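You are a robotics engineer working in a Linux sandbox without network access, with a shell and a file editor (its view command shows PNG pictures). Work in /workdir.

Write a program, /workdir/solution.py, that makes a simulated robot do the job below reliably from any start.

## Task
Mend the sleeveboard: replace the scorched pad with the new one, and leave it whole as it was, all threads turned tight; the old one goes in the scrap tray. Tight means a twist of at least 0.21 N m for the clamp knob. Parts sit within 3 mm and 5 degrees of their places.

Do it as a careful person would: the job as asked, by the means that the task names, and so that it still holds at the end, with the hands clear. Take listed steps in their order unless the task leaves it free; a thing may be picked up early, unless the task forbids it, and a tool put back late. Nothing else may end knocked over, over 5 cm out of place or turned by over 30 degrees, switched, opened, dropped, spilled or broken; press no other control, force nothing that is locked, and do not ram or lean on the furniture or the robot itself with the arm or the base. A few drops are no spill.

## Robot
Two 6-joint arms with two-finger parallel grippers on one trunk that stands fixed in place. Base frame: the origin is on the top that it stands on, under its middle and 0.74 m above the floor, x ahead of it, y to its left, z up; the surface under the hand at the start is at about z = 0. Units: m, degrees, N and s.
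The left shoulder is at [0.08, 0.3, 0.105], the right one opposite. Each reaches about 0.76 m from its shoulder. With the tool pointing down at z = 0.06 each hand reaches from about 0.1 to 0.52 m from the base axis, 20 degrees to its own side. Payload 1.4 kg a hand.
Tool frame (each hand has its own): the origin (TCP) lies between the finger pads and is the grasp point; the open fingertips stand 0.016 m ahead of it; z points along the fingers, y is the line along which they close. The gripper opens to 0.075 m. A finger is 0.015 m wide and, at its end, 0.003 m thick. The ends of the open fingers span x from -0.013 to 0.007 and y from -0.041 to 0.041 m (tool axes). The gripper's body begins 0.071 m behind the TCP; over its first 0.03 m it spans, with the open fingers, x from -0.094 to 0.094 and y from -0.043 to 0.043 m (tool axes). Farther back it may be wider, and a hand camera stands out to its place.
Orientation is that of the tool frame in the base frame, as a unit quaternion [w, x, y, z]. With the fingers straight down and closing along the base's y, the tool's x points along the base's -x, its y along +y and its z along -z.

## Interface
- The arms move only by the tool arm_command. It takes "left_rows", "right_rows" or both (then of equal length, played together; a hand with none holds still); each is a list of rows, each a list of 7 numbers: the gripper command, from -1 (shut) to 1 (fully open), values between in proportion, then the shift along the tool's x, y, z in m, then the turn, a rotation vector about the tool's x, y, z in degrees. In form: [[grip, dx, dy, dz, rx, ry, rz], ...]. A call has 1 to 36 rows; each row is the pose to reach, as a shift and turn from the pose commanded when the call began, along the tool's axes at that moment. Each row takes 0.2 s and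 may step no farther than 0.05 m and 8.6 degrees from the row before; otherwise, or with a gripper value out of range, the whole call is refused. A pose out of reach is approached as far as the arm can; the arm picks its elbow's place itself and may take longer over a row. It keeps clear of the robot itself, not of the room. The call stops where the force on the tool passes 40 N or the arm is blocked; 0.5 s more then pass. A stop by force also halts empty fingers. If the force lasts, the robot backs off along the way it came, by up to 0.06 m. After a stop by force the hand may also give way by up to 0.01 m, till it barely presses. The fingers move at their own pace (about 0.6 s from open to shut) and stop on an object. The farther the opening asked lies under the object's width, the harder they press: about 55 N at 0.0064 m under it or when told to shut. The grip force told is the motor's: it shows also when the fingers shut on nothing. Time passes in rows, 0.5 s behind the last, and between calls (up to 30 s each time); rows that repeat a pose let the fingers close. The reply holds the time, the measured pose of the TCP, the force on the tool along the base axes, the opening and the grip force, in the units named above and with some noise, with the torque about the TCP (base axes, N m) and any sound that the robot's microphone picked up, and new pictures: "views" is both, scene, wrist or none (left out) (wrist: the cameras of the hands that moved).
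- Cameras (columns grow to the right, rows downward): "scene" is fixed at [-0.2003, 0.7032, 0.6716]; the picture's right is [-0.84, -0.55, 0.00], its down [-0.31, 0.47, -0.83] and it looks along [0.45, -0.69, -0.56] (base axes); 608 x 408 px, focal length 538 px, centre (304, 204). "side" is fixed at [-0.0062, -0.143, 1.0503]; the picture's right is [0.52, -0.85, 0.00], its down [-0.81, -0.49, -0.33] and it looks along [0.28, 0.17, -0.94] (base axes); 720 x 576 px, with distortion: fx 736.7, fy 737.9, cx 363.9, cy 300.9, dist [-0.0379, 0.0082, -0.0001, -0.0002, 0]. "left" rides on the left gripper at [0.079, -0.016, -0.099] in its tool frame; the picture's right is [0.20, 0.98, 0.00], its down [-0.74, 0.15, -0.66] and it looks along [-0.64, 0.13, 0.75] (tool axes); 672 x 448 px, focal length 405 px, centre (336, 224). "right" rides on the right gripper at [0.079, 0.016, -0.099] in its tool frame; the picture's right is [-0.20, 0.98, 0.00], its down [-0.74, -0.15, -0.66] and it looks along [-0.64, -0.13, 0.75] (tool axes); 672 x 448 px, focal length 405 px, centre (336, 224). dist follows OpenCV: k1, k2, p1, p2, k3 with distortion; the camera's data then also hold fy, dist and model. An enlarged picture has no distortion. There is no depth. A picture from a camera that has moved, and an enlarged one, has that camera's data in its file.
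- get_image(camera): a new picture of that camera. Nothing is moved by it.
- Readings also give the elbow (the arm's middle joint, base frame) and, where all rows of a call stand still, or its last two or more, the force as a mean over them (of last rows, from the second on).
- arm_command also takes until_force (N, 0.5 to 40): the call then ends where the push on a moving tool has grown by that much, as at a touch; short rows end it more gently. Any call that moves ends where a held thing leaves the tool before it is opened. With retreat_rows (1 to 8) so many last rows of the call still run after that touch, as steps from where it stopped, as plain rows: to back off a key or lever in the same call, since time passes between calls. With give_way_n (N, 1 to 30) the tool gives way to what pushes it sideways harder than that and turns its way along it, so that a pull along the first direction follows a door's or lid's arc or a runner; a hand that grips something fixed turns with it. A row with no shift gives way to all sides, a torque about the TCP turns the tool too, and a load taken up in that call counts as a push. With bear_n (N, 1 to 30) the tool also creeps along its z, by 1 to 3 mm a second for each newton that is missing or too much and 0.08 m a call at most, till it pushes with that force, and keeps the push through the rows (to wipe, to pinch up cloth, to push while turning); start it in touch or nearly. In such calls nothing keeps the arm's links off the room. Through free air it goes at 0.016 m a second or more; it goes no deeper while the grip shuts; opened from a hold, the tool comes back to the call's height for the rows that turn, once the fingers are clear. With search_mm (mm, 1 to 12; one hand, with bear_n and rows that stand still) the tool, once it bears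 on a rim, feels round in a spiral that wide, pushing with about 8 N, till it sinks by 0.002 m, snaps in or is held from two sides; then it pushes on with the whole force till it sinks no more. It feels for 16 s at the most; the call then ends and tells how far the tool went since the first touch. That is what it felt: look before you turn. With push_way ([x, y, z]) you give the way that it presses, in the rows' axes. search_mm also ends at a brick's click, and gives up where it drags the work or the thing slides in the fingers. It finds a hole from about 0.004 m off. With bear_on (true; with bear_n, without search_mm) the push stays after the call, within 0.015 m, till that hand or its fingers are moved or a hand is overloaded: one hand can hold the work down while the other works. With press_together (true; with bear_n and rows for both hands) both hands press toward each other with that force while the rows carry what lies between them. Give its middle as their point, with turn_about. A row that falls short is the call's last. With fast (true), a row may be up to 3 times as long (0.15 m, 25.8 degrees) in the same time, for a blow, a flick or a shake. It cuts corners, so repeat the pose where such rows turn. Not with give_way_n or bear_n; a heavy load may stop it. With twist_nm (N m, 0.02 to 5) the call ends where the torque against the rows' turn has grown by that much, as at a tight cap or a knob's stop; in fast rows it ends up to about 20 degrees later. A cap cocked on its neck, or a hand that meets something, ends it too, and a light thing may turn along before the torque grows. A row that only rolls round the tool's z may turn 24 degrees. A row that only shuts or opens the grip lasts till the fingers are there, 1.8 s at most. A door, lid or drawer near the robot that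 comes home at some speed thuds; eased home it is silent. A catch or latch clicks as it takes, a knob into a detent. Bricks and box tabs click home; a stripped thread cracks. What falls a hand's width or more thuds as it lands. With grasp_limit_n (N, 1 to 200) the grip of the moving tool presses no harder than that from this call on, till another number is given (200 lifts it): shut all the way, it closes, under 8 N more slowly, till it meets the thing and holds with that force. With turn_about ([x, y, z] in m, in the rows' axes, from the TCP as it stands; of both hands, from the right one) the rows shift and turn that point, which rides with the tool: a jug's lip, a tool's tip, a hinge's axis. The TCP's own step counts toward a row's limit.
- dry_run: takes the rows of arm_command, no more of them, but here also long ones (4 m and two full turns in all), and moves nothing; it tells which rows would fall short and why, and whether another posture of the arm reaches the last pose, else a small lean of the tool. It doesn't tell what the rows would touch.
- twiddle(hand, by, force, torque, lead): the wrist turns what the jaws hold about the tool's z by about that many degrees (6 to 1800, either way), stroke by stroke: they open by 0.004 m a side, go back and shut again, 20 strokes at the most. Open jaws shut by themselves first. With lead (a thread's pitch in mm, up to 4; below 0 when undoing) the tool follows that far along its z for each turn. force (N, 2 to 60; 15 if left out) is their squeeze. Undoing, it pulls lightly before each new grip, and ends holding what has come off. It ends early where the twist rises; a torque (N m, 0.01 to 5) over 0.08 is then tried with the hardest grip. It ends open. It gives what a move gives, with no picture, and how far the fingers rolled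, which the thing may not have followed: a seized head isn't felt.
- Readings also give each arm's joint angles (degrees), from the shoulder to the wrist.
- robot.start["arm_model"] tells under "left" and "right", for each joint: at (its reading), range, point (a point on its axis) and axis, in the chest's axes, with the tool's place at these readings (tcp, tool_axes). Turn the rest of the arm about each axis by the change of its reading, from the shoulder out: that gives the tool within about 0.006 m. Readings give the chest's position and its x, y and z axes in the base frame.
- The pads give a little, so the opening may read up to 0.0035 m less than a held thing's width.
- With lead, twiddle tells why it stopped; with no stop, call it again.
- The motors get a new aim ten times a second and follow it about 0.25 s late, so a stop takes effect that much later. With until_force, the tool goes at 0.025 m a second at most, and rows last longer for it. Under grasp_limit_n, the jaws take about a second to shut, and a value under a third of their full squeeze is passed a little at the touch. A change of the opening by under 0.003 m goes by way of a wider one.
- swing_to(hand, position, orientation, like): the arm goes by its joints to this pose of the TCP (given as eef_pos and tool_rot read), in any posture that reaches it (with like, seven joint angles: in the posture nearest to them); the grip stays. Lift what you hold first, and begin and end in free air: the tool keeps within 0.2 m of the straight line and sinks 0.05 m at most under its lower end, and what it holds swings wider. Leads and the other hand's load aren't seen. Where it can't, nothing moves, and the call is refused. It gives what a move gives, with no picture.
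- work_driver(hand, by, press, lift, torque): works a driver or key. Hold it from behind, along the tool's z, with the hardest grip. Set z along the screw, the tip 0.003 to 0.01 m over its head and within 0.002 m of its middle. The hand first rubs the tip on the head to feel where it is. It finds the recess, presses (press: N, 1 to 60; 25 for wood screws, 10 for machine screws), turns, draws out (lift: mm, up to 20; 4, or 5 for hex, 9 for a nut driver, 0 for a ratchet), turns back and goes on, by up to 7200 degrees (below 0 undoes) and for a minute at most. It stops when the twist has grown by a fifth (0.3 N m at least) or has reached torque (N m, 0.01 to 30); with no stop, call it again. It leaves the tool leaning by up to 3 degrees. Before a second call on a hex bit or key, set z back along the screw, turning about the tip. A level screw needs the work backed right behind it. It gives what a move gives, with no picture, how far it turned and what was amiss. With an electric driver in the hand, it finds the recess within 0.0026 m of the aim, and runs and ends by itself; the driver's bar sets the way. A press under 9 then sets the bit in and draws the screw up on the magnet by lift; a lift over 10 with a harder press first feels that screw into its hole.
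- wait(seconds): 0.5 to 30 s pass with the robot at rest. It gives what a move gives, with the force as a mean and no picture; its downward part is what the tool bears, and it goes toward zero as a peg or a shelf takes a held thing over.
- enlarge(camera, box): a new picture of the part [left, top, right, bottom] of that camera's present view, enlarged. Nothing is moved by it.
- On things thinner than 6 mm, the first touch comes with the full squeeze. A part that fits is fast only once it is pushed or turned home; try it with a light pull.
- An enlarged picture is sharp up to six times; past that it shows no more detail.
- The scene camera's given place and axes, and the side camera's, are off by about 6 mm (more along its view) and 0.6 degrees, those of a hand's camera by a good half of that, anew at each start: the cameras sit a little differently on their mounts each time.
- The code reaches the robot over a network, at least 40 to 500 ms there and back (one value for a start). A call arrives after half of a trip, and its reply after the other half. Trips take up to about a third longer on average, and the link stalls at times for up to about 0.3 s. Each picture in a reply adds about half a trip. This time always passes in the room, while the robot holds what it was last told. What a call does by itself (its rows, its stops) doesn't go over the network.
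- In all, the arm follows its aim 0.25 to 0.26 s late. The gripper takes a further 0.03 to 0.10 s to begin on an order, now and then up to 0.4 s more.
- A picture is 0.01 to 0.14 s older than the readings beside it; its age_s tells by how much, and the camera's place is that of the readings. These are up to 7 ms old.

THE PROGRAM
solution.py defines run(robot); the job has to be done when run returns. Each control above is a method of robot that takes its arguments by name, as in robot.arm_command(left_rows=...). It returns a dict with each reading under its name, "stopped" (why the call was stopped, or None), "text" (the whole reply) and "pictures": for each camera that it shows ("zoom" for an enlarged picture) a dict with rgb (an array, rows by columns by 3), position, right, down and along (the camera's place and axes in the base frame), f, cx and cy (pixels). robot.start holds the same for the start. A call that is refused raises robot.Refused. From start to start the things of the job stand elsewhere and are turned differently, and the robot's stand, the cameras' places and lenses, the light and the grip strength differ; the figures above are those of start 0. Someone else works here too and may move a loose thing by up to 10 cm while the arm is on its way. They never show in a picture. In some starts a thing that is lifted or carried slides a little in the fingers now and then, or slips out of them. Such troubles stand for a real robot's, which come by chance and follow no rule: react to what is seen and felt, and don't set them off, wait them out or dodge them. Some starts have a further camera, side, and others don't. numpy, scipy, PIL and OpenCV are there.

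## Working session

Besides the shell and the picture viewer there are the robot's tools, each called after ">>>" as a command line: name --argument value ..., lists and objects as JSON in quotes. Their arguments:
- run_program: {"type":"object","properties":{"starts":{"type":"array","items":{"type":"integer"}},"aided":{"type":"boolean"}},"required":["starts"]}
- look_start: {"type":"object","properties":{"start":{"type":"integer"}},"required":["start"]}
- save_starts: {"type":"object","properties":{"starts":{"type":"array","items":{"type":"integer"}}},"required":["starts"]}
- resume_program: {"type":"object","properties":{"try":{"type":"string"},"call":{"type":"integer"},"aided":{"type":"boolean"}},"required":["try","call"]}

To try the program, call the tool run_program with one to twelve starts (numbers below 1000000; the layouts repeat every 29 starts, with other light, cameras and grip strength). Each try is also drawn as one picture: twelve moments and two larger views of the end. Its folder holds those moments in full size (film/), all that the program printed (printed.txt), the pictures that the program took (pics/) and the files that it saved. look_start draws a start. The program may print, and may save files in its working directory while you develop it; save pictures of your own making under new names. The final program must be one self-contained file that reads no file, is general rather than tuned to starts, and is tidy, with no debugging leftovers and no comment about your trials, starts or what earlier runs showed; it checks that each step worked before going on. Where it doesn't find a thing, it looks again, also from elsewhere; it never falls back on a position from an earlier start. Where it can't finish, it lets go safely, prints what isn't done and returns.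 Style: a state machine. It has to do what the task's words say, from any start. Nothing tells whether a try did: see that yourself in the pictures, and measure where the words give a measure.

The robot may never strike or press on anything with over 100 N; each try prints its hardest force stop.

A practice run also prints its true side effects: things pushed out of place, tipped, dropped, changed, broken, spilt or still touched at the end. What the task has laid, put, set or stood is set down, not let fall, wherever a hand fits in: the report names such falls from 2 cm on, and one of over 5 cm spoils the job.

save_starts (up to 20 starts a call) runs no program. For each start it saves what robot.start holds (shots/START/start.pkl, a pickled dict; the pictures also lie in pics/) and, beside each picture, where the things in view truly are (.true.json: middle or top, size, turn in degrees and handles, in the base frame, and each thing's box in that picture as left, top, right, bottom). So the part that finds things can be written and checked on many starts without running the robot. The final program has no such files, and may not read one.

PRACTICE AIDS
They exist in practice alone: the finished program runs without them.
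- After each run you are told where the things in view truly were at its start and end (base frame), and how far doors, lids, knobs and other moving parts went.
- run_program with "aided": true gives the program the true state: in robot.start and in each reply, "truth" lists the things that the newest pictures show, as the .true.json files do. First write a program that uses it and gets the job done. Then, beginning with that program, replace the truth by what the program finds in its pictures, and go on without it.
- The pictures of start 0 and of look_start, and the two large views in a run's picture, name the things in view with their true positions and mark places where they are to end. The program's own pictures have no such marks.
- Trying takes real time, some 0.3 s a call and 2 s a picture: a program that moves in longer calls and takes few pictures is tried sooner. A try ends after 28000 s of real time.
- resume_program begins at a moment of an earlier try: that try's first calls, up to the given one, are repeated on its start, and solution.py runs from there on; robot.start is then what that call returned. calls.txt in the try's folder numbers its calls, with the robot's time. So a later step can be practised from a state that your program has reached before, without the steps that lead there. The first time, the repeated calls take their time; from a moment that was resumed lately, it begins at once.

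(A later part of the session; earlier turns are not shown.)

```bash
cd /workdir && cat src/70_plan.py
```

```text
# ---------------------------------------------------------------- planning

HAND = np.array([(x, y, -0.071) for x in np.linspace(-0.094, 0.094, 7) for y in (-0.043, 0, 0.043)]
                + [(x, y, -0.04) for x in (-0.055, -0.025, 0.005) for y in (-0.05, 0.05)]
                + [(0.115, -0.04, -0.085), (0.115, 0, -0.085), (0.115, 0.04, -0.085), (0.115, 0, -0.135)]
                + [(x, y, -0.2) for x, y in disc(-0.044, 0.075, 6)])
TIPS = np.array([(-0.009, 0, 0.016), (0.007, 0, 0.016), (-0.034, 0.003, -0.016), (0.006, 0.006, -0.016)])
WIDTH = {"plate": 0.044, **dict.fromkeys(PADS, 0.056), **dict.fromkeys(KNOBS, 0.031)}
LIFT = {"plate": 0.034, **dict.fromkeys(PADS, 0.049), **dict.fromkeys(KNOBS, 0.027)}
STRAIGHT_LIFT = {**LIFT, **dict.fromkeys(KNOBS, 0.010)}
FOCUS = {"frame": (0.08, 0, 0.08), **dict.fromkeys(PADS, (-0.03, 0, 0.016))}
MAST = np.maximum(0.11 * (np.linalg.norm(GRID, axis=2) < 0.055), (np.abs(GRID[..., 1]) < 0.035) * (0.16 - 2 * GRID[..., 0]) * (GRID[..., 0] < 0.03))
REST = 35
KNOB_YAWS = np.arange(0, 360, 5) * DEG


def tips(opening):
    return np.vstack([(TIPS + Y * opening / 2) * (1, side, 1) for side in (-1, 1)])


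def leaning(x, y, z, heading, lean, roll=0.0):
    """The tool pointing down, leaned towards a heading and rolled about itself."""
    return flat(x, y, z, heading) @ pose(turn=rot(np.multiply.outer(-lean, Y))) @ flat(yaw=roll) @ DOWN


def grasps_of(name):
    """The ways to hold a thing across its width, as tool poses in its frame, and what speaks against each."""
    spots = np.arange(-0.09, 0.02, 0.015) if name in PADS else [-0.002 * (name in KNOBS)]
    headings, leans = ([0], np.arange(0, 21, 4)) if name in KNOBS else ([0, 180], np.arange(-24, 25, 4))
    x, heading, lean = (a.ravel() for a in np.meshgrid(spots, np.array(headings) * DEG, leans * DEG))
    grasps = leaning(x, 0, 0, heading, lean) @ flat(z=-0.009)
    grasps[:, 2, 3] += 0.0025 - carry(grasps, TIPS)[..., 2].min(1)
    return grasps, (lean / (20 * DEG)) ** 2 + ((x + 0.015) / 0.06) ** 2


def squared(name, grasp):
    """A grasp as the shut fingers leave it: centred on the thing and square to its sides."""
    if name in KNOBS:
        grasp = flat(yaw=-yaw_of(grasp @ DOWN)) @ grasp
    way = np.sign(grasp[1, 1])
    return leaning(grasp[0, 3], 0, grasp[2, 3], np.arccos(way), np.arctan2(grasp[0, 2] * way, -grasp[2, 2]))


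def above(arm, tool, lift):
    """A tool pose lifted straight up; where the wrist can't bend that far, it leans outward as little as it must."""
    axis = unit(np.cross(tool[:3, 3] - arm.chain.foot, Z))
    tools = pose(tool[:3, 3] + lift * Z, rot(np.outer(np.arange(0, 30), axis) * DEG) @ tool[:3, :3])
    return tools[np.argmax(arm.room(arm.joints(tools)) > 1.5 * DEG)]


def lookout(arm, outward, roll=0.0):
    """A pose high over the table, at an angle round the arm's foot."""
    heading = arm.outward * outward * DEG
    x, y, _ = arm.chain.foot + rot(Z * heading) @ X * 0.22
    return above(arm, leaning(x, y, 0, heading, 6 * DEG, roll * DEG), 0.187)


def alike(name, T):
    """All poses that are as good as this one."""
    return T @ flat(yaw=KNOB_YAWS if name in KNOBS else np.zeros(1))


def outline_of(name):
    edges = SHAPES[name].edges
    foot = edges[edges[:, 2] == 0, :3]
    return foot[::max(1, len(foot) // (8 if name in KNOBS else 12 if name == "plate" else 28))]


class Planner:
    """Chooses grasps, places, viewpoints and paths on a map of the heights of all that stands on the table."""

    def __init__(self, world, eyes):
        self.world, self.eyes, self.random = world, eyes, np.random.default_rng(0)
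        self.origins = {}
        self.parked = {arm.side: self.drawn([(arm_shape(other, other.joints(lookout(other, REST))), np.eye(4))])
                       for arm, other in itertools.permutations(world.arms.values())}

    def drawn(self, shapes):
        heights = np.zeros(GRID.shape[:2], np.float32)
        for corners in sorted((carry(T, c) for shape, T in shapes for c in shape.corners), key=lambda c: c[:, 2].max()):
            cv2.fillConvexPoly(heights, cv2.convexHull(cells(corners).astype(np.int32)), float(corners[:, 2].max()))
        return heights

    def footprint(self, names, margin):
        covered = self.drawn([(SHAPES[name], self.world.place(name)) for name in names]) > 0
        return grow(covered.astype(np.uint8), margin / CELL) > 0

    def note_vacated(self, name):
        """The table is bare where a thing is being lifted from it, and the thing could go back there."""
        vacated = self.footprint([name], 0.025)
        self.eyes.bare[vacated] = self.eyes.seen[vacated] = 0.5
        self.origins[name] = self.world.place(name)

    def heights(self, arm=None, without=(), margin=0.010):
        """Known things stand at their heights. What was not seen bare is taken to be cluttered, and higher at the back."""
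        world, eyes, x = self.world, self.eyes, GRID[..., 0]
        things = {name: (SHAPES[name], world.place(name)) for name in world.things() if world.parents[name] not in world.arms}
        bare = (eyes.seen > 0.08) & (eyes.bare > 0.55 * eyes.seen) | self.footprint(things, 0.025)
        bare = (bare & ~self.footprint(world.children(LOST), 0.1)).astype(np.uint8)
        cluttered = 1 - grow(1 - grow(1 - grow(bare, 1), 4), 3)
        clutter = np.clip(0.06 + 1.8 * (x - 0.47), 0.06 if "frame" in things else 0.135, 0.3)
        shapes = [thing for name, thing in things.items() if name not in without]
        for other in world.arms.values() if arm else ():
            if other is not arm:
                shapes += [(arm_shape(other, other.angles), np.eye(4))]
                shapes += [(SHAPES[name], world.place(name)) for name in world.children(other.side)]
        heights = np.maximum(self.drawn(shapes), cluttered * clutter)
        return grow(np.maximum(heights, MAST).astype(np.float32), margin / CELL)

    @staticmethod
    def on_map(image, points):
        at = np.clip(cells(points), 0, np.array(image.shape[::-1]) - 1)
        return image[at[..., 1], at[..., 0]]

    def clearance(self, arm, angles, heights, points):
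        """How far the arm, with these points of the tool frame, stays above the map and away from itself."""
        bones, points = arm.bones(angles), carry(arm.tool_at(angles), points)
        shoulder, upper = bones[..., :1, :], bones[..., 1:2, :] - bones[..., :1, :]
        along = np.clip(np.sum((points - shoulder) * upper, -1) / np.sum(upper ** 2, -1), -0.3, 1)
        own = np.linalg.norm(points - shoulder - along[..., None] * upper, axis=-1) - 0.036
        points = np.concatenate([points, shoulder + upper * np.linspace(0.3, 1, 4)[:, None] - 0.045 * Z], -2)
        return np.minimum((points[..., 2] - self.on_map(heights, points)).min(-1), own.min(-1))

    def carried(self, arm):
        """Points on the hand and on what it holds."""
        points = [HAND, tips(arm.opening)]
        return np.vstack(points + [carry(self.world.local(name), outline_of(name)) for name in self.world.children(arm.side)])

    def postures(self, arm, n, around, scatter):
        """Random joint angles within reach that put the hand above the things, round about a place."""
        uniform = lambda low, high: self.random.uniform(low, high, n)
        out = around[..., :2] + self.random.normal(size=(n, 2)) * scatter - arm.chain.foot[:2]
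        x, y = (arm.chain.foot[:2] + unit(out) * np.clip(np.linalg.norm(out, axis=1), 0.17, uniform(0.3, 0.44))[:, None]).T
        heading, lean, roll = np.arctan2(out[:, 1], out[:, 0]), uniform(0, 32) * DEG, uniform(-112, 112) * DEG
        angles = arm.joints(leaning(x, y, uniform(0.09, 0.25), heading, lean, roll))
        return angles[arm.room(angles) > 4 * DEG]

    def route(self, arm, goal):
        """Joint angles from here to the goal, by way of two postures that keep the hand and its load clear."""
        start, heights, points = arm.angles, self.heights(arm), self.carried(arm)
        clear = lambda angles: self.clearance(arm, angles, heights, points)
        weights = np.array([1, 1, 1, 0.6, 0.6, 0.7 if arm.held in PADS else 0.25])
        share = np.linspace(0, 1, int(np.clip(np.abs((goal - start) * weights).max() / (5 * DEG), 8, 24)))[1:, None]

        def rate(vias):
            ends = np.stack(np.broadcast_arrays(start, vias[:, 0], vias[:, 1], goal), 1)
            legs = np.diff(ends, axis=1)
            gaps = clear(ends[:, :3, None] + legs[:, :, None] * share)
            lengths = np.linalg.norm(legs * weights, axis=2)
            near = (np.maximum(0, 0.03 - gaps) / 0.01) ** 3
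            return lengths.sum(1) + (near.mean(2) * (lengths + 0.05)).sum(1) + 0.1 * near.max((1, 2)), gaps.min((1, 2))

        best = np.linspace(start, goal, 4)[None, 1:3]
        enough = min(0.022, clear(start) - 0.001, clear(goal) - 0.001)
        if rate(best)[1][0] < enough or min(clear(start), clear(goal)) < 0.022 and arm.off(arm.tool_at(goal)) > 0.07:
            places = arm.tool_at(np.linspace(start, goal, 600))[:, :3, 3]
            pool = self.postures(arm, 600, places, 0.06)
            pairs = self.random.integers(len(pool), size=(150, 2))
            vias = np.concatenate([best, pool[np.sort(pairs, axis=1)]])
            vias[1:, :, 5] = start[5] + (goal[5] - start[5]) * np.sort(self.random.uniform(size=(150, 2)), axis=1)
            for scatter in np.array([12, 8, 5, 3, 0]) * DEG:
                vias = vias[arm.room(vias).min(1) > min(3 * DEG, arm.room(best).min()) - 1e-9]
                top = vias[np.argsort(rate(vias)[0])[:6]]
                vias = np.concatenate([top, np.repeat(top, 16, 0) + self.random.normal(size=(16 * len(top), 2, 6)) * scatter])
            best = top[:1]
            if rate(best)[1][0] < min(0.004, enough - 0.004):
                raise Trouble(f"the {arm.side} hand has no clear way")
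        ends = [start, *best[0], goal]
        path = []
        for a, b in zip(ends, ends[1:]):
            tools = arm.tool_at(np.linspace(a, b, 9))
            sweep = np.linalg.norm(np.diff(carry(tools, points), axis=0), axis=2).sum(0).max()
            path.append(np.linspace(a, b, int(sweep / (0.025 if arm.held else 0.04)) + 2)[1:])
        return np.vstack(path)

    def vantage(self, arm, name, roll=None, tools=None):
        """The tool pose, of these or of any, from which the hand's camera learns most about a thing; or None."""
        world, camera, picture = self.world, arm.side + " camera", self.eyes.lenses[arm.side]
        focus = carry(world.place(name), FOCUS.get(name, (0, 0, 0.01)))
        angles = self.postures(arm, 4000, focus, 0.08) if tools is None else arm.joints(tools)
        seen = carry(inv(arm.tool_at(angles) @ world.local(camera)), focus[None])[:, 0]
        keep = (seen[:, 2] > 0.12) & (np.abs(seen[:, :2] / seen[:, 2:] + (0, 0.12)) < (0.55, 0.33)).all(1) | (tools is not None)
        keep &= (arm.room(angles) > 3 * DEG) & (self.clearance(arm, angles, self.heights(arm), self.carried(arm)) > 0.012)
        angles, seen = angles[keep], seen[keep]
        effort = np.linalg.norm(angles - arm.angles, axis=1) * 0.3 if roll is None else np.abs(angles[:, 5] - roll) * 3
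        names, shape = self.eyes.group(name)
        riding = [(fingers_shape(arm.opening), inv(world.local(camera)))]
        riding += [(SHAPES[held], riding[0][1] @ world.local(held)) for held in world.children(arm.side)]
        standing = [other for other in world.things() if other not in names and world.parents[other] != arm.side]
        best = (-np.inf, None)
        for k in np.argsort(effort + 5 * seen[:, 2] + self.random.uniform(size=len(seen)))[:20]:
            tool = arm.tool_at(angles[k])
            back = inv(tool @ world.local(camera))
            others = riding + [(SHAPES[other], back @ world.place(other)) for other in standing]
            edges = Edges(picture, shape, back @ world.place(name), others)
            if edges.n >= 25:
                information = edges.rate.T @ edges.rate * min(1, 60 / edges.n)
                gain = np.linalg.slogdet(np.eye(6) + information @ spread(2, 1))[1] / 2 + np.log(edges.n)
                best = max(best, (gain - effort[k], tool), key=lambda pair: pair[0])
        return best[1]

    def handling(self, arm, name, poses, grasps):
        """What speaks against taking a thing from each pose, or bringing it there, with each grasp; inf rules it out."""
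        tools = poses[:, None] @ grasps
        low, high = (arm.joints(shifted(tools, Z * z)) for z in (0, STRAIGHT_LIFT[name]))
        room = np.minimum(arm.room(low), arm.room(high))
        reach = np.linalg.norm((tools[..., :3, 3] - arm.chain.foot)[..., :2], axis=-1)
        ok = (room > 2 * DEG) & (reach > 0.11)
        cost = np.maximum(0, 1.5 - room / (4 * DEG)) ** 2 + (np.maximum(0, reach - 0.33) / 0.14) ** 2
        beneath = [name, "tray"] + (["frame", *self.world.children("frame")] if poses[0, 2, 3] > 0.05 else [])
        heights = np.maximum(self.heights(None, [name]), grow(self.parked[arm.side], 0.03 / CELL))
        body = self.clearance(arm, low[ok], heights, HAND)
        ends = carry(tools[ok], tips(WIDTH[name] + 0.016))
        blocked = (ends[..., 2] < self.on_map(self.heights(None, beneath, 0.005), ends)).mean(-1)
        cost[ok] += np.where(body > -0.005, (np.maximum(0, 0.02 - body) / 0.012) ** 2, np.inf) + 8 * blocked
        return np.where(ok, cost, np.inf)

    def onto(self, name, poses, costs=0.0):
        """A goal: it gives, for an arm and its grasps, the cost of each and the pose that the thing is to get."""
        def goal(arm, grasps):
            if not len(poses):
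                return np.full(len(grasps), np.inf), grasps
            cost = self.handling(arm, name, poses, grasps) + np.reshape(costs, (-1, 1))
            return cost.min(0), poses[cost.argmin(0)]
        return goal

    def strokes(self, arm, name, seat, grasps):
        """For each grasp of a knob on its seat: a cost, and the lowest and highest yaw of the longest stroke."""
        plans = []
        for costs in self.handling(arm, name, alike(name, seat), grasps).T:
            ok, run, best = np.tile(costs < 6, 2), 0, (0, 0)
            for k, good in enumerate(ok):
                run = (run + 1) * good
                best = max(best, (run - 1, k))
            sweep, high = np.array(best) * 5 * DEG
            plans.append((np.median(costs[ok[:len(costs)]]) + 12 / sweep if sweep > 40 * DEG else np.inf, high - sweep, high))
        return np.array(plans).T

    def onto_stud(self, name, seat):
        def goal(arm, grasps):
            cost, _, high = self.strokes(arm, name, seat, grasps)
            return cost, seat @ flat(yaw=high)
        return goal

    def spots(self, name):
        """Poses in which a thing lies free on the bare table, and what speaks against each."""
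        taken = self.heights(None, [name], 0) > 0
        taken |= (self.eyes.seen < 0.08) & ~self.footprint([name] * (self.world.parents[name] is None), 0.025)
        for arm in self.world.arms.values():
            taken |= np.linalg.norm(GRID - arm.chain.foot[:2], axis=2) < 0.09
        gaps = cv2.distanceTransform((~taken).astype(np.uint8), cv2.DIST_L2, 5) * CELL
        x, y, yaw = self.random.uniform((0.06, -0.55, -np.pi), (0.48, 0.55, np.pi), (12000, 3)).T
        poses = np.concatenate([self.origins.get(name, np.eye(4))[None], flat(x, y, 0, yaw)])
        gap = self.on_map(gaps, carry(poses, outline_of(name))).min(1)
        keep = np.flatnonzero(gap > 0.015)[:900]
        return poses[keep], (np.maximum(0, 0.06 - gap[keep]) / 0.025) ** 2

    def onto_table(self, name):
        poses, costs = self.spots(name)
        return self.onto(name, poses, costs + 4 * np.linalg.norm(poses[:, :2, 3] - self.world.place(name)[:2, 3], axis=1))

    def transfer(self, name, goal):
        """The arm and grasp that bring a thing to its goal; and, where one can't, a place to put it down between."""
        grasps, against = grasps_of(name)
        here, arms = alike(name, self.world.place(name)), list(self.world.arms.values())
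        taking = np.array([self.handling(arm, name, here, grasps) + against for arm in arms])
        ending = np.array([goal(arm, grasps)[0] for arm in arms])
        total, spot = taking.min(1) + ending, None
        least = (taking.min() + (ending + against).min()) + 2.5
        if total.min() > least:
            poses, costs = self.spots(name)
            if len(poses):
                between = np.array([self.handling(arm, name, poses, grasps) for arm in arms])
                onward = (between + (ending + against)[:, None]).min((0, 2)) + 0.3 * costs
                relay = taking.min(1)[:, None] + between + onward[:, None] + 2.5
                if relay.min() < total.min():
                    best = np.unravel_index(relay.argmin(), relay.shape)[1]
                    total, spot = relay[:, best], poses[best]
        if not np.isfinite(total.min()):
            raise Trouble(f"no hand can bring the {name} to its place")
        a, k = np.unravel_index(total.argmin(), total.shape)
        return arms[a], inv(here[0]) @ here[taking[a, :, k].argmin()] @ grasps[k], spot
```

```bash
cd /workdir && cat src/80_hands.py src/85_knobs.py
```

```text
# ---------------------------------------------------------------- handling things

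SEATS = {"plate": flat(0.1, 0, PAD_TOP), **dict.fromkeys(PADS, flat(0.1, 0, WOOD_TOP)),
         **{knob: flat(x, 0, PLATE_TOP) for knob, x in zip(KNOBS, STUDS)}}
SEATED = spread(np.array([0.5, 0.5, 0.2]), np.array([0.1, 0.1, 0.7]))
GRIPPED = spread(np.array([1.0, 0.25, 0.8]), np.array([0.4, 1.5, 0.4]))
LAID = RESTING + spread(np.array([1.5, 1.5, 0]), np.array([0, 0, 1]))
PUSH = 0.004
IN_TRAY = flat(z=TRAY_FLOOR, yaw=np.array([0, np.pi])) @ flat(0.0975)
PECKS = np.array([(0, 0), (0, 0), (0, 2), (0, -2), (2, 0), (-2, 0), (2, 2), (-2, -2), (2, -2), (-2, 2)]) * MM


class Hands:
    """What the two arms can do: go, look, search, take, lay down and slip over the studs."""

    def __init__(self, robot):
        self.world = World()
        self.arms = [Arm(robot, self.world, side) for side in ("left", "right")]
        self.eyes = Eyes(robot, self.world)
        self.plan = Planner(self.world, self.eyes)

    def travel(self, arm, T, within=0.004):
        if arm.off(T) > 0.015 and not arm.play(self.plan.route(arm, arm.joints(T))) and arm.stopped != "out of reach":
            raise Trouble(f"the {arm.side} arm was stopped: {arm.stopped}")
        arm.reach(T, within)

    def rest(self, arm):
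        """Takes a hand out of the way; a pad in it is swung to the outside."""
        tools = [lookout(arm, REST, roll) for roll in ((-95, 95) if arm.held in PADS else (0,))]
        if arm.held in PADS:
            tools.sort(key=lambda tool: -arm.outward * carry(tool @ self.world.local(arm.held), -X)[1])
        if arm.off(tools[0]) > 0.04:
            self.travel(arm, tools[0])

    def go(self, arm, T, within=0.004):
        """Goes to a pose, with the other arm out of the way."""
        for other in self.arms:
            if other is not arm:
                self.rest(other)
        self.travel(arm, T, within)

    def rise(self, arm, lift):
        arm.reach(above(arm, arm.tool, lift), 0.003, step=0.008)

    def look(self, arm, *names):
        """Follows these things with a hand's camera; tells of each whether it is there, or None if that doesn't show."""
        view = self.eyes.view(arm.side)
        there = {name: self.eyes.track(view, name) for name in names if self.world.known(name)}
        self.eyes.note_table(view)
        return there

    def sight(self, arm, name, *others):
        """Makes sure of a thing with a hand's camera, which the others help to place, or else with the fixed cameras."""
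        there = [self.look(arm, *others, name).get(name)]
        if self.world.known(name) and (there[0] is None or name == "tray"):
            there += [self.eyes.track(view, name) for view in self.eyes.overviews()]
        if there[0] is False or False in there and True not in there:
            self.world.forget(name)
        if not self.world.known(name) or True not in there:
            raise Trouble(f"the {name} is not seen where it was")

    def nearest_arms(self, name):
        place = self.world.place(name)[:3, 3]
        return sorted(self.arms, key=lambda arm: np.linalg.norm(place - arm.chain.foot) + bool(arm.held))

    def visit(self, name):
        """Takes a hand's camera to where it sees a thing well; gives that arm, or None."""
        for arm in self.nearest_arms(name):
            tool = self.plan.vantage(arm, name)
            if tool is not None:
                self.go(arm, tool, 0.008)
                return arm
        return None

    def lookouts(self, name):
        """Brings the hands' cameras to one lookout after the other, the nearest to a thing's last place first."""
        last = self.world.place(name)[:2, 3]
        stops = [(arm, lookout(arm, outward, roll)) for arm in self.arms if not arm.held
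                 for outward, roll in ((-70, 0), (-35, 0), (0, 0), (35, 0), (70, 0), (-20, 95), (-20, -95), (20, 95), (20, -95))]
        for arm, tool in sorted(stops, key=lambda stop: np.linalg.norm(carry(stop[1], (-0.14, 0, 0.17))[:2] - last)):
            self.go(arm, tool, 0.01)
            yield arm

    def find(self, views, name, refuted):
        """Looks for a thing in these views: on the table, and a part also on its seat and on the board."""
        world, heights, hints = self.world, [0.0], []
        if world.known(name):
            hints.append((world.place(name), ROUGH + RESTING))
        if name in SEATS:
            hints.append((world.place("frame") @ SEATS[name], SEATED + spread(Z * 4 * (name in KNOBS), 0)))
        if name in SMALL:
            tops = {"frame": WOOD_TOP, "plate": PLATE_TOP, **dict.fromkeys(PADS, PAD_TOP)}
            heights += [BASE_TOP, *{tops[part] for part in ("frame", *world.children("frame")) if part in tops and part != name}]
        return self.eyes.find(views, name, heights, hints, refuted)

    def search(self, name):
        """Finds a thing with all cameras, from more and more places, and makes sure of it from near by."""
        world, eyes, last, refuted = self.world, self.eyes, self.world.place(name), []
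        for arm in itertools.chain([None], self.lookouts(name)):
            if self.find(eyes.overviews() + ([eyes.view(arm.side)] if arm else []), name, refuted):
                refuted.append(world.place(name))
                try:
                    arm = self.visit(name)
                    if arm and self.find([eyes.view(arm.side), *eyes.overviews()], name, refuted[:-1]):
                        arm = self.visit(name)
                        if arm and self.look(arm, name)[name]:
                            last = None
                            return self.note_support(name)
                finally:
                    if last is not None:
                        world.put(name, LOST, last, ROUGH)
        raise Trouble(f"the {name} is nowhere to be seen")

    def seated(self, name):
        """Whether a part sits over its studs; a knob may stand at any height on its thread."""
        miss = untwist(inv(self.world.place("frame") @ SEATS[name]) @ self.world.place(name))
        if name in KNOBS:
            return np.hypot(*miss[:2]) < 0.003 and -0.002 < miss[2] < 0.009
        return np.linalg.norm(miss[:3]) < 0.003 and np.linalg.norm(miss[3:]) < 5 * DEG

    def in_tray(self, name):
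        if not self.world.known("tray"):
            return False
        points = carry(inv(self.world.place("tray")) @ self.world.place(name), outline_of(name))
        return bool((np.abs(points) < (0.180, 0.054, TRAY_FLOOR + 0.006)).all())

    def note_support(self, name):
        """A part that is seen on its seat, or the old pad in the tray, rides on that from now on."""
        if name in SEATS and self.seated(name):
            self.world.attach(name, "frame")
        elif name == "old pad" and self.in_tray(name):
            self.world.attach(name, "tray")

    def holds(self, arm, name):
        return -0.0045 < arm.opening - WIDTH[name] < 0.002

    def hover(self, arm, name, grasp):
        """Brings the open fingers over a thing and looks until they stand right above the grasp."""
        over = lambda: above(arm, self.world.place(name) @ grasp, LIFT[name])
        arm.jaws(WIDTH[name] + (0.016 if name in KNOBS else 0.019))
        for _ in range(3):
            self.go(arm, over(), 0.001)
            self.sight(arm, name, "frame")
            if arm.off(over()) < 0.004:
                return
        raise Trouble(f"the {name} does not keep its place")

    def descend(self, arm, name, grasp):
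        tool = self.world.place(name) @ grasp
        arm.straight(above(arm, tool, 0.6 * LIFT[name]), 0.006)
        if self.lower(arm, tool) > 0.0025:
            raise Trouble(f"the fingers meet something beside the {name}")
        arm.reach(tool, 0.001)

    def lower(self, arm, T):
        """Goes down to a pose, or till something holds the hand up; gives the height that is left."""
        aim = left = arm.tool[2, 3] - T[2, 3]
        while left > 0.001 and left - aim < 3 * PUSH:
            step, before = min(PUSH, left), left
            aim -= step
            done = arm.straight(shifted(T, aim * Z), 0.002, free=False)
            left = arm.tool[2, 3] - T[2, 3]
            if not done or left - aim > 0.8 * PUSH and before - left < 0.3 * step:
                break
        return left

    def take_over(self, arm, name):
        """From now on the thing rides in this hand."""
        T = inv(squared(name, inv(self.world.place(name)) @ arm.tool))
        self.world.put(name, arm.side, T, in_hand(T, GRIPPED))

    def check_hold(self, arm, *others):
        """Makes sure that the hand still has its thing, and tells whether the camera shows how that lies in it."""
        name = arm.held
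        for _ in range(2):
            seen = self.look(arm, *others, name)[name]
            if not self.holds(arm, name):
                raise Trouble(f"the {name} has left the fingers")
            if seen is not False:
                return True
            self.world.loosen(name, in_hand(self.world.local(name), 4 * SLID))
        return False

    def aim(self, arm):
        """Looks at the held part and the board together."""
        if not self.check_hold(arm):
            raise Trouble(f"the {arm.held} does not lie right in the fingers")
        self.sight(arm, "frame")

    def take(self, arm, name, grasp):
        self.hover(arm, name, grasp)
        self.descend(arm, name, grasp)
        arm.jaws(0)
        if not self.holds(arm, name):
            raise Trouble(f"the fingers did not close on the {name}")
        if self.world.place(name)[2, 3] < 0.002:
            self.plan.note_vacated(name)
        self.take_over(arm, name)
        self.withdraw(arm, LIFT[name])
        self.check_hold(arm)

    def destination(self, arm, goal):
        """The pose that a goal wants for the held thing, as the hand holds it now."""
        cost, poses = goal(arm, inv(self.world.local(arm.held))[None])
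        if not np.isfinite(cost[0]):
            raise Trouble(f"the hand cannot put the {arm.held} down as it holds it")
        return poses[0]

    def let_go(self, arm, parent, T, cov):
        """Opens the hand, which has just set its thing down at T in the parent's frame, and sees it lie there."""
        name = arm.held
        arm.ease()
        arm.jaws(WIDTH[name] + 0.016)
        self.world.put(name, parent, T, cov)
        self.rise(arm, LIFT[name])
        self.sight(arm, name, "frame")

    def set_down(self, arm, tool):
        """Lowers the held thing till it bears on something; gives how far above this tool pose that is."""
        return self.lower(arm, shifted(tool, -1.5 * PUSH * Z)) - 1.5 * PUSH

    def lay(self, arm, T, on=None):
        """Lays the held thing down at T in the frame of the tray, or on the table."""
        world, name = self.world, arm.held
        tool = lambda: world.place(on) @ T @ inv(world.local(name))
        self.go(arm, above(arm, tool(), LIFT[name]), 0.002)
        self.check_hold(arm)
        if on:
            self.sight(arm, on)
        arm.reach(above(arm, tool(), LIFT[name]), 0.002)
        arm.straight(shifted(tool(), 0.022 * Z), 0.005)
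        if self.set_down(arm, tool()) > 0.005:
            raise Trouble(f"something is in the way under the {name}")
        now = world.place(name)
        self.let_go(arm, None, flat(*now[:2, 3], T[2, 3], yaw_of(now)), LAID)
        self.note_support(name)

    def slip_on(self, arm):
        """Lowers the held pad or plate over the studs. It aims from beside them, where the part does not hide the board."""
        world, name = self.world, arm.held
        over = STUD_TOP - SEATS[name][2, 3]
        tool = lambda x, y, z: world.place("frame") @ flat(x, y, z) @ SEATS[name] @ inv(world.local(name))
        for peck in PECKS:
            beside = self.plan.vantage(arm, "frame", tools=tool(0, np.linspace(-0.06, 0.06, 13), over + 0.016))
            self.go(arm, tool(0, 0, over + 0.016) if beside is None else beside, 0.002)
            self.aim(arm)
            arm.reach(tool(*peck, over + 0.012), 0.001, step=0.006)
            self.check_hold(arm, "frame")
            arm.reach(tool(*peck, over + 0.004), 0.0005, step=0.002)
            if self.lower(arm, tool(*peck, over - 0.006)) < 0.003 and self.set_down(arm, tool(0, 0, 0)) < 0.003:
                return self.let_go(arm, "frame", SEATS[name], SEATED)
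            self.withdraw(arm, tool(0, 0, over + 0.012)[2, 3] - arm.tool[2, 3])
        raise Trouble(f"the {name} does not go over the studs")

    def withdraw(self, arm, lift):
        if not arm.straight(above(arm, arm.tool, lift), 0.004, free=False) and arm.stopped != "out of reach":
            raise Trouble(f"the {arm.side} hand could not be lifted: {arm.stopped}")


# ---------------------------------------------------------------- turning a knob

FREE_RISE = STUD_TOP - PLATE_TOP
NEAR_SEAT = 0.0005
TURN_GRIP, TWIST_GRIP = 30, 45
SEATING_TWIST, TIGHT_TWIST = 0.2, 0.5
TURNED = spread(np.array([0.1, 0.1, 0.5]), np.array([0.05, 0.05, 0.01]))


class Winder:
    """Turns a knob on its stud, stroke by stroke between two yaws. Rise is the knob's height over its seat."""

    def __init__(self, hands, arm, name, grasp):
        self.hands, self.world, self.arm, self.name, self.grasp = hands, hands.world, arm, name, grasp
        cost, self.low, self.high = hands.plan.strokes(arm, name, self.world.place("frame") @ SEATS[name], grasp[None])[:, 0]
        if not np.isfinite(cost):
            raise Trouble(f"the {arm.side} hand has no room to turn the {name}")
        self.rise = 0.0

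    def tool(self, yaw, rise):
        return self.world.place("frame") @ SEATS[self.name] @ flat(z=rise, yaw=yaw) @ self.grasp

    def yaw(self):
        yaw, middle = yaw_of(inv(self.world.place("frame")) @ self.arm.tool @ inv(self.grasp)), (self.low + self.high) / 2
        return middle + wrap(yaw - middle)

    def swing(self, to, step, pitch=0.0, push=0.0, **options):
        """Carries the hand round the stud; tells whether it went unhindered. Where the arm can't follow, strokes shrink."""
        arm, start = self.arm, self.yaw()
        yaws = np.linspace(start, to, int(abs(to - start) / step) + 2)[1:]
        rise = lambda yaw: np.clip(self.rise + (yaw - start) / (2 * np.pi) * pitch, 0, FREE_RISE)
        done = arm.play(arm.joints(self.tool(yaws, rise(yaws) - push)), not pitch, fast=bool(step > 8 * DEG), **options)
        self.rise = rise(self.yaw())
        if not done and arm.stopped == "out of reach":
            self.low, self.high = (self.low, self.yaw() - 5 * DEG) if to > start else (self.yaw() + 5 * DEG, self.high)
            if self.high - self.low < 30 * DEG:
                raise Trouble(f"the {arm.side} hand has no room to turn the {self.name}")
            return True
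        return done

    def turn(self, to, step, push=0.0):
        if not self.swing(to, step, PITCH, push):
            raise Trouble(f"the {self.name} does not turn: {self.arm.stopped}")

    def shut(self):
        self.arm.jaws(0, TURN_GRIP)
        if not self.hands.holds(self.arm, self.name):
            raise Trouble(f"the fingers did not close on the {self.name}")

    def on_stud(self):
        self.world.put(self.name, "frame", SEATS[self.name] @ flat(z=self.rise), TURNED)

    def open(self):
        self.arm.ease()
        self.arm.jaws(WIDTH[self.name] + 0.016)
        self.on_stud()

    def measure(self):
        """Looks at the board, and at how high the knob stands."""
        self.hands.sight(self.arm, self.name, "frame")
        self.rise = max(0.0, self.world.local(self.name)[2, 3] - PLATE_TOP)

    def begin(self, yaw):
        """Puts the open fingers round the knob."""
        self.rise = self.world.local(self.name)[2, 3] - PLATE_TOP
        self.on_stud()
        self.hands.hover(self.arm, self.name, flat(yaw=yaw) @ self.grasp)
        self.hands.descend(self.arm, self.name, flat(yaw=yaw) @ self.grasp)
        self.measure()

    def regrip(self, yaw):
        """Opens the fingers and takes them back for the next stroke."""
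        self.open()
        if not self.swing(yaw, 20 * DEG):
            raise Trouble(f"the open hand was stopped at the {self.name}: {self.arm.stopped}")
        self.measure()
        self.arm.reach(self.tool(self.yaw(), self.rise), 0.0012)

    def comes_off(self):
        """Pulls lightly at the knob, and lifts it off if it follows."""
        arm, start = self.arm, self.arm.tool
        for lift in (0.0045, 0.009):
            arm.straight(above(arm, start, lift), 0.003, free=False)
            if arm.tool[2, 3] - start[2, 3] < lift - 0.0025:
                arm.straight(start, 0.003, free=False)
                return False
        self.world.put(self.name, arm.side, inv(self.grasp), in_hand(inv(self.grasp), GRIPPED))
        arm.jaws(0)
        return True

    def undo(self):
        """Turns the knob off its stud and lifts it."""
        self.begin(self.low)
        for _ in range(int(4000 * DEG / (self.high - self.low))):
            self.shut()
            self.turn(self.high, 14 * DEG)
            if self.rise > FREE_RISE - 0.0008 and self.comes_off():
                self.hands.rise(self.arm, 0.018)
                self.hands.check_hold(self.arm, "frame")
                return
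            self.regrip(self.low)
        raise Trouble(f"the {self.name} does not come off")

    def start_thread(self):
        """Sets the held knob on its stud and turns it till a light pull shows that the thread has taken."""
        hands, arm = self.hands, self.arm
        for peck in PECKS[:6] / 2:
            tool = lambda rise: shifted(self.tool(self.high, rise), (*peck, 0))
            hands.go(arm, above(arm, tool(0), LIFT[self.name]), 0.002)
            for gap in (0.009, 0.003):
                hands.aim(arm)
                self.grasp = inv(self.world.local(self.name))
                arm.reach(tool(FREE_RISE + gap), 0.0005, step=0.003)
            if hands.lower(arm, tool(FREE_RISE - PUSH)) > PUSH + 0.003:
                raise Trouble(f"something is in the way under the {self.name}")
            self.rise = FREE_RISE - 0.0006
            self.on_stud()
            arm.jaws(0, TURN_GRIP)
            self.turn(self.low, 7 * DEG, push=0.002)
            if not self.comes_off():
                self.open()
                hands.rise(arm, 0.02)
                return self.measure()
        raise Trouble(f"the thread of the {self.name} does not take")

    def twist_up(self):
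        """Turns on in small steps; tells whether the twist has reached its mark, which allows for the joints' friction."""
        arm, twists = self.arm, [0.0]
        arm.jaws(0, TWIST_GRIP)
        for yaw in np.arange(self.yaw() - 2 * DEG, self.low, -2 * DEG):
            if not arm.play(arm.joints(self.tool(np.array([yaw, yaw]), self.rise)), free=False):
                return False
            twists.append(arm.torque[2])
            if min(twists[-2:]) > TIGHT_TWIST:
                return True
        return False

    def tighten(self):
        """Runs the knob down till the twist rises, and turns it tight."""
        self.begin(self.high)
        for _ in range(int(4000 * DEG / (self.high - self.low))):
            self.shut()
            free = (self.rise - NEAR_SEAT) / PITCH * 2 * np.pi
            if free > 20 * DEG:
                self.turn(max(self.low, self.yaw() - free), 14 * DEG)
            seats = self.yaw() > self.low + 30 * DEG and not self.swing(self.low, 4 * DEG, PITCH, twist_nm=SEATING_TWIST)
            if seats and self.twist_up():
                self.open()
                self.hands.rise(self.arm, LIFT[self.name])
                return self.measure()
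            self.regrip(self.high)
        raise Trouble(f"the {self.name} does not get tight")
```

```bash
cd /workdir && cat src/88_job.py devtail.py; head -c 400 sol_dev.py
```

```text
# ---------------------------------------------------------------- the job

MISHAPS = 16


class Job:
    """The state machine. Each state does one step, checks it and gives the next state."""

    def __init__(self, robot):
        self.robot, self.hands = robot, Hands(robot)
        self.world, self.plan = self.hands.world, self.hands.plan
        self.mishaps, self.tight, self.kept_hold = 0, set(), False
        self.surveys = [self.find_board, self.calibrate]
        for name, (x, y) in {"frame": (0.2, 0), "tray": (0.4, 0), "new pad": (0.3, 0.3)}.items():
            self.world.put(name, LOST, flat(x, y), spread(1, 1))
        for name in ("old pad", *SMALL):
            self.world.put(name, "frame", SEATS[name], spread(0.25, 0.15))

    def run(self):
        state = self.rise
        while state:
            state = self.step(state)

    def step(self, state):
        try:
            return state()
        except (Trouble, self.robot.Refused) as trouble:
            print(f"Trouble: {trouble}.")
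            self.mishaps += 1
            return self.recover if self.mishaps < MISHAPS else self.give_up

    def rise(self):
        for arm in self.hands.arms:
            self.hands.rise(arm, 0.05)
            arm.reach(lookout(arm, 0), 0.01, step=0.025)
            self.hands.rest(arm)
        return self.choose

    def choose(self):
        """The next state: first what is not known, then the next step; a hand lays aside what that step has no use for."""
        if self.surveys:
            return self.surveys[0]
        for name in ("frame", "tray", *PADS, *SMALL):
            if not self.world.known(name):
                return partial(self.search, name)
        state, name = self.next_step()
        for arm in self.hands.arms:
            if arm.held not in (None, name):
                return partial(self.put_aside, arm)
        return partial(state, name) if name else state

    def next_step(self):
        """The step that is due, from where the parts are, and the part that it concerns."""
        on_board = self.world.children("frame")
        self.tight &= set(on_board)
        if "old pad" in on_board or not {"new pad", "plate"} <= set(on_board):
            for knob in KNOBS:
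                if knob in on_board:
                    return self.undo_knob, knob
            if "plate" in on_board:
                return self.remove_part, "plate"
        if self.world.parents["old pad"] != "tray":
            return self.scrap_part, "old pad"
        for name in ("new pad", *SMALL):
            if name not in on_board:
                return self.fit_knob if name in KNOBS else self.fit_part, name
        for knob in KNOBS:
            if knob not in self.tight:
                return self.tighten_knob, knob
        return self.inspect, None

    def find_board(self):
        eyes = self.hands.eyes
        for arm in self.hands.lookouts("frame"):
            if eyes.find([*eyes.overviews(), eyes.view(arm.side)], "frame"):
                self.surveys = [self.calibrate]
                return self.choose
        raise Trouble("the sleeveboard is nowhere to be seen")

    def calibrate(self):
        """Each hand looks at the board from several postures, which shows its joints' errors, and at the table."""
        hands = self.hands
        if not self.world.known("frame"):
            return self.find_board
        for arm in hands.nearest_arms("frame"):
            out = self.world.place("frame")[:2, 3] - arm.chain.foot[:2]
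            hands.go(arm, lookout(arm, arm.outward * np.arctan2(out[1], out[0]) / DEG), 0.01)
            hands.sight(arm, "frame")
            for roll in (0, -70, 70):
                tool = self.plan.vantage(arm, "frame", roll * DEG)
                if tool is not None:
                    hands.go(arm, tool, 0.008)
                    hands.sight(arm, "frame")
            for outward, roll in ((-35, 0), (0, 0), (10, -95 * arm.outward), (REST, 0)):
                hands.go(arm, lookout(arm, outward, roll), 0.01)
                hands.look(arm, "frame")
        self.surveys = []
        return self.choose

    def search(self, name):
        self.hands.search(name)
        return self.choose

    def winder(self, knob):
        """A winder with the arm and the grasp that turn this knob best."""
        grasps, against = grasps_of(knob)
        seat = self.world.place("frame") @ SEATS[knob]
        costs = np.array([self.plan.strokes(arm, knob, seat, grasps)[0] + against for arm in self.hands.arms])
        a, k = np.unravel_index(costs.argmin(), costs.shape)
        return Winder(self.hands, self.hands.arms[a], knob, grasps[k])

    def put_aside(self, arm):
        self.hands.lay(arm, self.hands.destination(arm, self.plan.onto_table(arm.held)))
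        return self.choose

    def fetch(self, name, goal):
        """Takes a thing in the hand that can bring it to its goal, and gives that arm; if need be, both hands take part.

        A thing that is still held after a trouble is kept for one more try, and taken anew for the next.
        """
        for arm in self.hands.arms:
            if arm.held == name:
                self.kept_hold = not self.kept_hold
                if self.kept_hold:
                    self.hands.destination(arm, goal)
                    return arm
                self.put_aside(arm)
        for _ in range(3):
            arm, grasp, between = self.plan.transfer(name, goal)
            self.hands.take(arm, name, grasp)
            self.kept_hold = False
            if between is None:
                self.hands.destination(arm, goal)
                return arm
            self.hands.lay(arm, between)
        raise Trouble(f"the {name} does not get within reach of its place")

    def undo_knob(self, knob):
        self.winder(knob).undo()
        return self.choose

    def remove_part(self, name):
        self.fetch(name, self.plan.onto_table(name))
        return self.choose

    def scrap_part(self, name):
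        tray = self.world.place("tray")
        goal = self.plan.onto(name, tray @ IN_TRAY)
        arm = self.fetch(name, goal)
        self.hands.lay(arm, inv(tray) @ self.hands.destination(arm, goal), "tray")
        if self.world.parents[name] != "tray":
            raise Trouble(f"the {name} does not lie in the tray")
        return self.choose

    def fit_part(self, name):
        self.hands.slip_on(self.fetch(name, self.plan.onto(name, (self.world.place("frame") @ SEATS[name])[None])))
        return self.choose

    def fit_knob(self, knob):
        arm = self.fetch(knob, self.plan.onto_stud(knob, self.world.place("frame") @ SEATS[knob]))
        Winder(self.hands, arm, knob, inv(self.world.local(knob))).start_thread()
        return self.choose

    def tighten_knob(self, knob):
        winder = self.winder(knob)
        winder.tighten()
        if winder.rise > NEAR_SEAT:
            raise Trouble(f"the {knob} binds above its seat")
        self.tight.add(knob)
        return self.choose

    def inspect(self):
        """A last look at the board and the tray."""
        for name in ("tray", "frame"):
            arm = self.hands.visit(name)
            for part in (name, *self.world.children(name)) if arm else ():
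                if self.hands.look(arm, part)[part] is False or part in SEATS and name == "frame" and not self.hands.seated(part):
                    self.world.forget(part)
                    raise Trouble(f"the {part} is not in its place")
        return self.retire

    def retire(self):
        for arm in self.hands.arms:
            self.hands.rest(arm)
        print("The sleeveboard is mended.")
        return None

    def recover(self):
        """Notes what the hands still hold, and gets them clear of the work."""
        hands = self.hands
        for arm in hands.arms:
            arm.pause()
            arm.ease()
            if arm.held and not hands.holds(arm, arm.held):
                self.world.forget(arm.held)
            if not arm.held and arm.grip < -0.99:
                arm.jaws(arm.opening + 0.016 if arm.opening > 0.02 else OPEN)
            if arm.tool[2, 3] < 0.16:
                hands.withdraw(arm, min(0.05, 0.165 - arm.tool[2, 3]))
        return self.choose

    def give_up(self):
        """Lays down what the hands hold, takes them away and tells what is not done."""
        steps = [self.recover]
        for arm in self.hands.arms:
            steps += [partial(lambda arm: arm.held and self.put_aside(arm), arm)] * 2 + [partial(self.hands.rest, arm)]
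        for step in steps:
            try:
                step()
            except (Trouble, self.robot.Refused) as trouble:
                print(f"Trouble: {trouble}.")
        places = {"old pad": "tray", **dict.fromkeys(("new pad", *SMALL), "frame")}
        undone = [f"the {name} is not in its place" for name, place in places.items() if self.world.parents[name] != place]
        undone += [f"the {knob} is not tightened" for knob in KNOBS if knob not in self.tight]
        print("Not done: " + "; ".join(undone or ["the last check"]) + ".")
        return None


def run(robot):
    Job(robot).run()
# dev instrumentation: logging against truth, pickling for resume
import pickle,time,os,json,sys
import lib
from lib import *
REAL=None;TRUTH={};CALLS=[0];CLOCK=[0.];LAST=[None];T0=time.time()
class Proxy:
    def __getstate__(s): return {}
    @property
    def start(s): return REAL.start
    @property
    def Refused(s): return REAL.Refused
    def __getattr__(s,k):
        if k.startswith('__'): raise AttributeError(k)
        def call(**kw):
            CALLS[0]+=1;r=getattr(REAL,k)(**kw);CLOCK[0]=r.get('clock',CLOCK[0]);LAST[0]=r
            if r.get('truth'):
                got={}
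                for t in r['truth']:
                    if 'centre' in t and not any(u['centre']==t['centre'] for u in got.get(t['name'],[])): got.setdefault(t['name'],[]).append(t)
                TRUTH.clear();TRUTH.update(got)
            if k=='arm_command':
                tx=r['text']
                if r['stopped'] or any(w in tx for w in('reach','short','sound','Sound','heard','thud','click','crack','left the','leaves')): log('   !!',r['stopped'],tx[tx.rfind('_elbow'):][32:400].replace('\n',' | '))
            return r
        return call
def log(*a): print('[%d %.0fs]'%(CALLS[0],CLOCK[0]),*a,flush=True)
TN={'frame':('sleeveboard frame',(0,0,.06)),'old pad':('scorched pad',(-.0975,0,.008)),'new pad':('new pad',(-.0975,0,.008)),'plate':('clamp plate',(0,0,.006)),'tray':('scrap tray',(0,0,.0125)),KNOBS[0]:('clamp knob',(0,0,.009)),KNOBS[1]:('clamp knob',(0,0,.009))}
def err(W,n):
    tn,off=TN[n]
    if tn not in TRUTH: return ''
    T=W.place(n);p=carry(T,off);t=min(TRUTH[tn],key=lambda t:np.linalg.norm(p-t['centre']))
    d=(p-t['centre'])*1e3;dy=wrap(yaw_of(T)-t.get('yaw',0)*DEG)/DEG
    if n in('plate','tray'): dy=(dy+90)%180-90
    return 'err %.1f %.1f %.1f yaw %.1f tilt %.1f/%s'%(*d,0 if n in KNOBS else dy,tilt_of(T)/DEG,t.get('tilt'))
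FITS=[];OBS=[]
_fit=lib.fit_shape
def fit_shape2(*a,**k):
    f=_fit(*a,**k);FITS.append(f);return f
lib.fit_shape=fit_shape2
_track=Eyes.track
def track(s,view,name):
    FITS.clear();W=s.world;b=inv(W.place(view.camera))@W.place(name);t=time.process_time();r=_track(s,view,name);d=untwist(inv(b)@inv(W.place(view.camera))@W.place(name))
    if r is not None: log('  track',view.camera[:-7],name,r,' '.join('%.2f/%d'%(f.share,f.n) for f in (FITS[:2]+([max(FITS[2:],key=lambda f:f.share)] if FITS[2:] else []))),'moved %.1fmm %.1fdeg'%(np.linalg.norm(d[:3])*1e3,np.linalg.norm(d[3:])/DEG),err(W,name),'%.1fs'%(time.process_time()-t))
    if r and view.camera[:-7] in W.arms:
        A=W.arms[view.camera[:-7]];f=max(FITS,key=lambda f:f.share);OBS.append(dict(call=CALLS[0],side=A.side,name=name,q=A.q,slack=A.slack,T=f.T,info=f.information,pull=f.pull,share=f.share,n=f.n,truth=dict(TRUTH),parent=W.parents[name],mount=W.local(view.camera),held=A.held));pickle.dump((OBS,{k:a.chain for k,a in W.arms.items()}),open('obs.pkl','wb'))
    if r is not None and (r is False or max(f.share for f in FITS)<(.5 if name in KNOBS else .7)):
        import vt;os.makedirs('dbg',exist_ok=True);cv2.imwrite('dbg/%04d_%s_%s.jpg'%(CALLS[0],view.camera[:-7],name.replace(' ','')),vt.draw(view.picture,FITS[:1],tag=name))
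    return r
Eyes.track=track
def wrapm(cls,m,fmt=None):
    f=getattr(cls,m)
    def g(s,*a,**k):
        t=time.process_time();r=f(s,*a,**k)
        log(' ',m,*[x if isinstance(x,str) else x.side for x in a if isinstance(x,(str,Arm))],fmt(s,a,r) if fmt else '','cpu %.1f'%(time.process_time()-t));return r
    setattr(cls,m,g)
wrapm(Eyes,'find',lambda s,a,r:'%s %s'%(r,err(s.world,a[1]) if r else ''))
wrapm(Hands,'travel',lambda s,a,r:'to %s off %.1f'%((a[1][:3,3]*1e3).round(),a[0].off(a[1])*1e3))
wrapm(Hands,'lower',lambda s,a,r:'left %.1f side %s F %s'%(r*1e3,((a[0].tool[:2,3]-a[1][:2,3])*1e3).round(1),a[0].force))
wrapm(Arm,'jaws',lambda s,a,r:'%s %.1f'%(s.side,s.opening*1e3))
wrapm(Planner,'transfer',lambda s,a,r:'%s x %.0f lean %.0f %s'%(r[0].side,r[1][0,3]*1e3,np.arccos(min(1,-r[1][2,2]))/DEG,'RELAY' if r[2] is not None else ''))
wrapm(Winder,'swing',lambda s,a,r:'%s yaw %.0f (%.0f..%.0f) rise %.2f off %s F %s T %s'%(r,s.yaw()/DEG,s.low/DEG,s.high/DEG,s.rise*1e3,(untwist(inv(s.tool(s.yaw(),s.rise))@s.arm.tool)[:3]*1e3).round(1),s.arm.force,s.arm.torque))
wrapm(Winder,'measure',lambda s,a,r:'rise %.2f true %s'%(s.rise*1e3,[t['centre'][2] for t in TRUTH.get('clamp knob',[])]))
wrapm(Hands,'note_support',lambda s,a,r:str(s.world.parents[a[0]]))
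wrapm(Winder,'twist_up',lambda s,a,r:'%s yaw %.0f T %s'%(r,s.yaw()/DEG,TW[-9:]))
TW=[]
wrapm(Winder,'comes_off',lambda s,a,r:'%s F %s'%(r,s.arm.force))
SENDS=[];_send=Arm.send
def send(s,aims,passed=(),**o):
    a0,q0=s.aim.copy(),s.q.copy();r=_send(s,aims,passed,**o);TW.append(round(float(s.torque[2]),2));SENDS.append(dict(call=CALLS[0],side=s.side,aim0=a0,q0=q0,aims=np.array(aims),q=s.q,aim=s.aim,o=o,held=s.held,F=s.force,T=s.torque,ok=r,caller=[f.name for f in __import__('traceback').extract_stack()[-7:-1]]));return r
Arm.send=send
def dump_map(J,tag):
    E=J.hands.eyes;h=J.plan.heights();im=np.dstack([E.bare/np.maximum(E.seen,1e-3)*(E.seen>.08),np.clip(h/.14,0,1),E.seen])*255
    os.makedirs('dbg',exist_ok=True);cv2.imwrite('dbg/map_%s.png'%tag,cv2.resize(np.ascontiguousarray(im.transpose(1,0,2)[::-1,::-1]).astype(np.uint8),None,fx=2,fy=2,interpolation=0))
_step=Job.step
STOP=[None]
def step(s,state):
    nm=getattr(state,'__name__',None) or state.func.__name__+' '+str([getattr(a,'held',a) for a in state.args])
    log('STATE',nm,'wall %.0f'%(time.time()-T0));os.makedirs('st',exist_ok=True)
    pickle.dump((s,state),open('st/%d.pkl'%CALLS[0],'wb'))
    if STOP[0] and STOP[0](nm): dump_map(s,'end');return None
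    return _step(s,state)
Job.step=step
def begin(robot,resume=None,stop=None):
    global REAL;REAL=robot;STOP[0]=stop
    if resume:
        J,state=pickle.load(open(resume,'rb'));CALLS[0]=int(os.path.basename(resume)[:-4]);return J,state
    J=Job(Proxy());return J,J.rise
def go(robot,resume=None,stop=None):
    J,state=begin(robot,resume,stop)
    try:
        while state: state=J.step(state)
    finally:
        pickle.dump(SENDS,open('sends.pkl','wb'));dump_map(J,'end');log('END wall %.0f'%(time.time()-T0),[(a.error/DEG).round(1) for a in J.hands.arms])
    return J
import sys; sys.path.insert(0,'/workdir')
import devtail
def run(robot):
    try: devtail.go(robot)
    except Exception:
        import traceback;devtail.log(traceback.format_exc()[-700:])
    print('\n'*3000)
```

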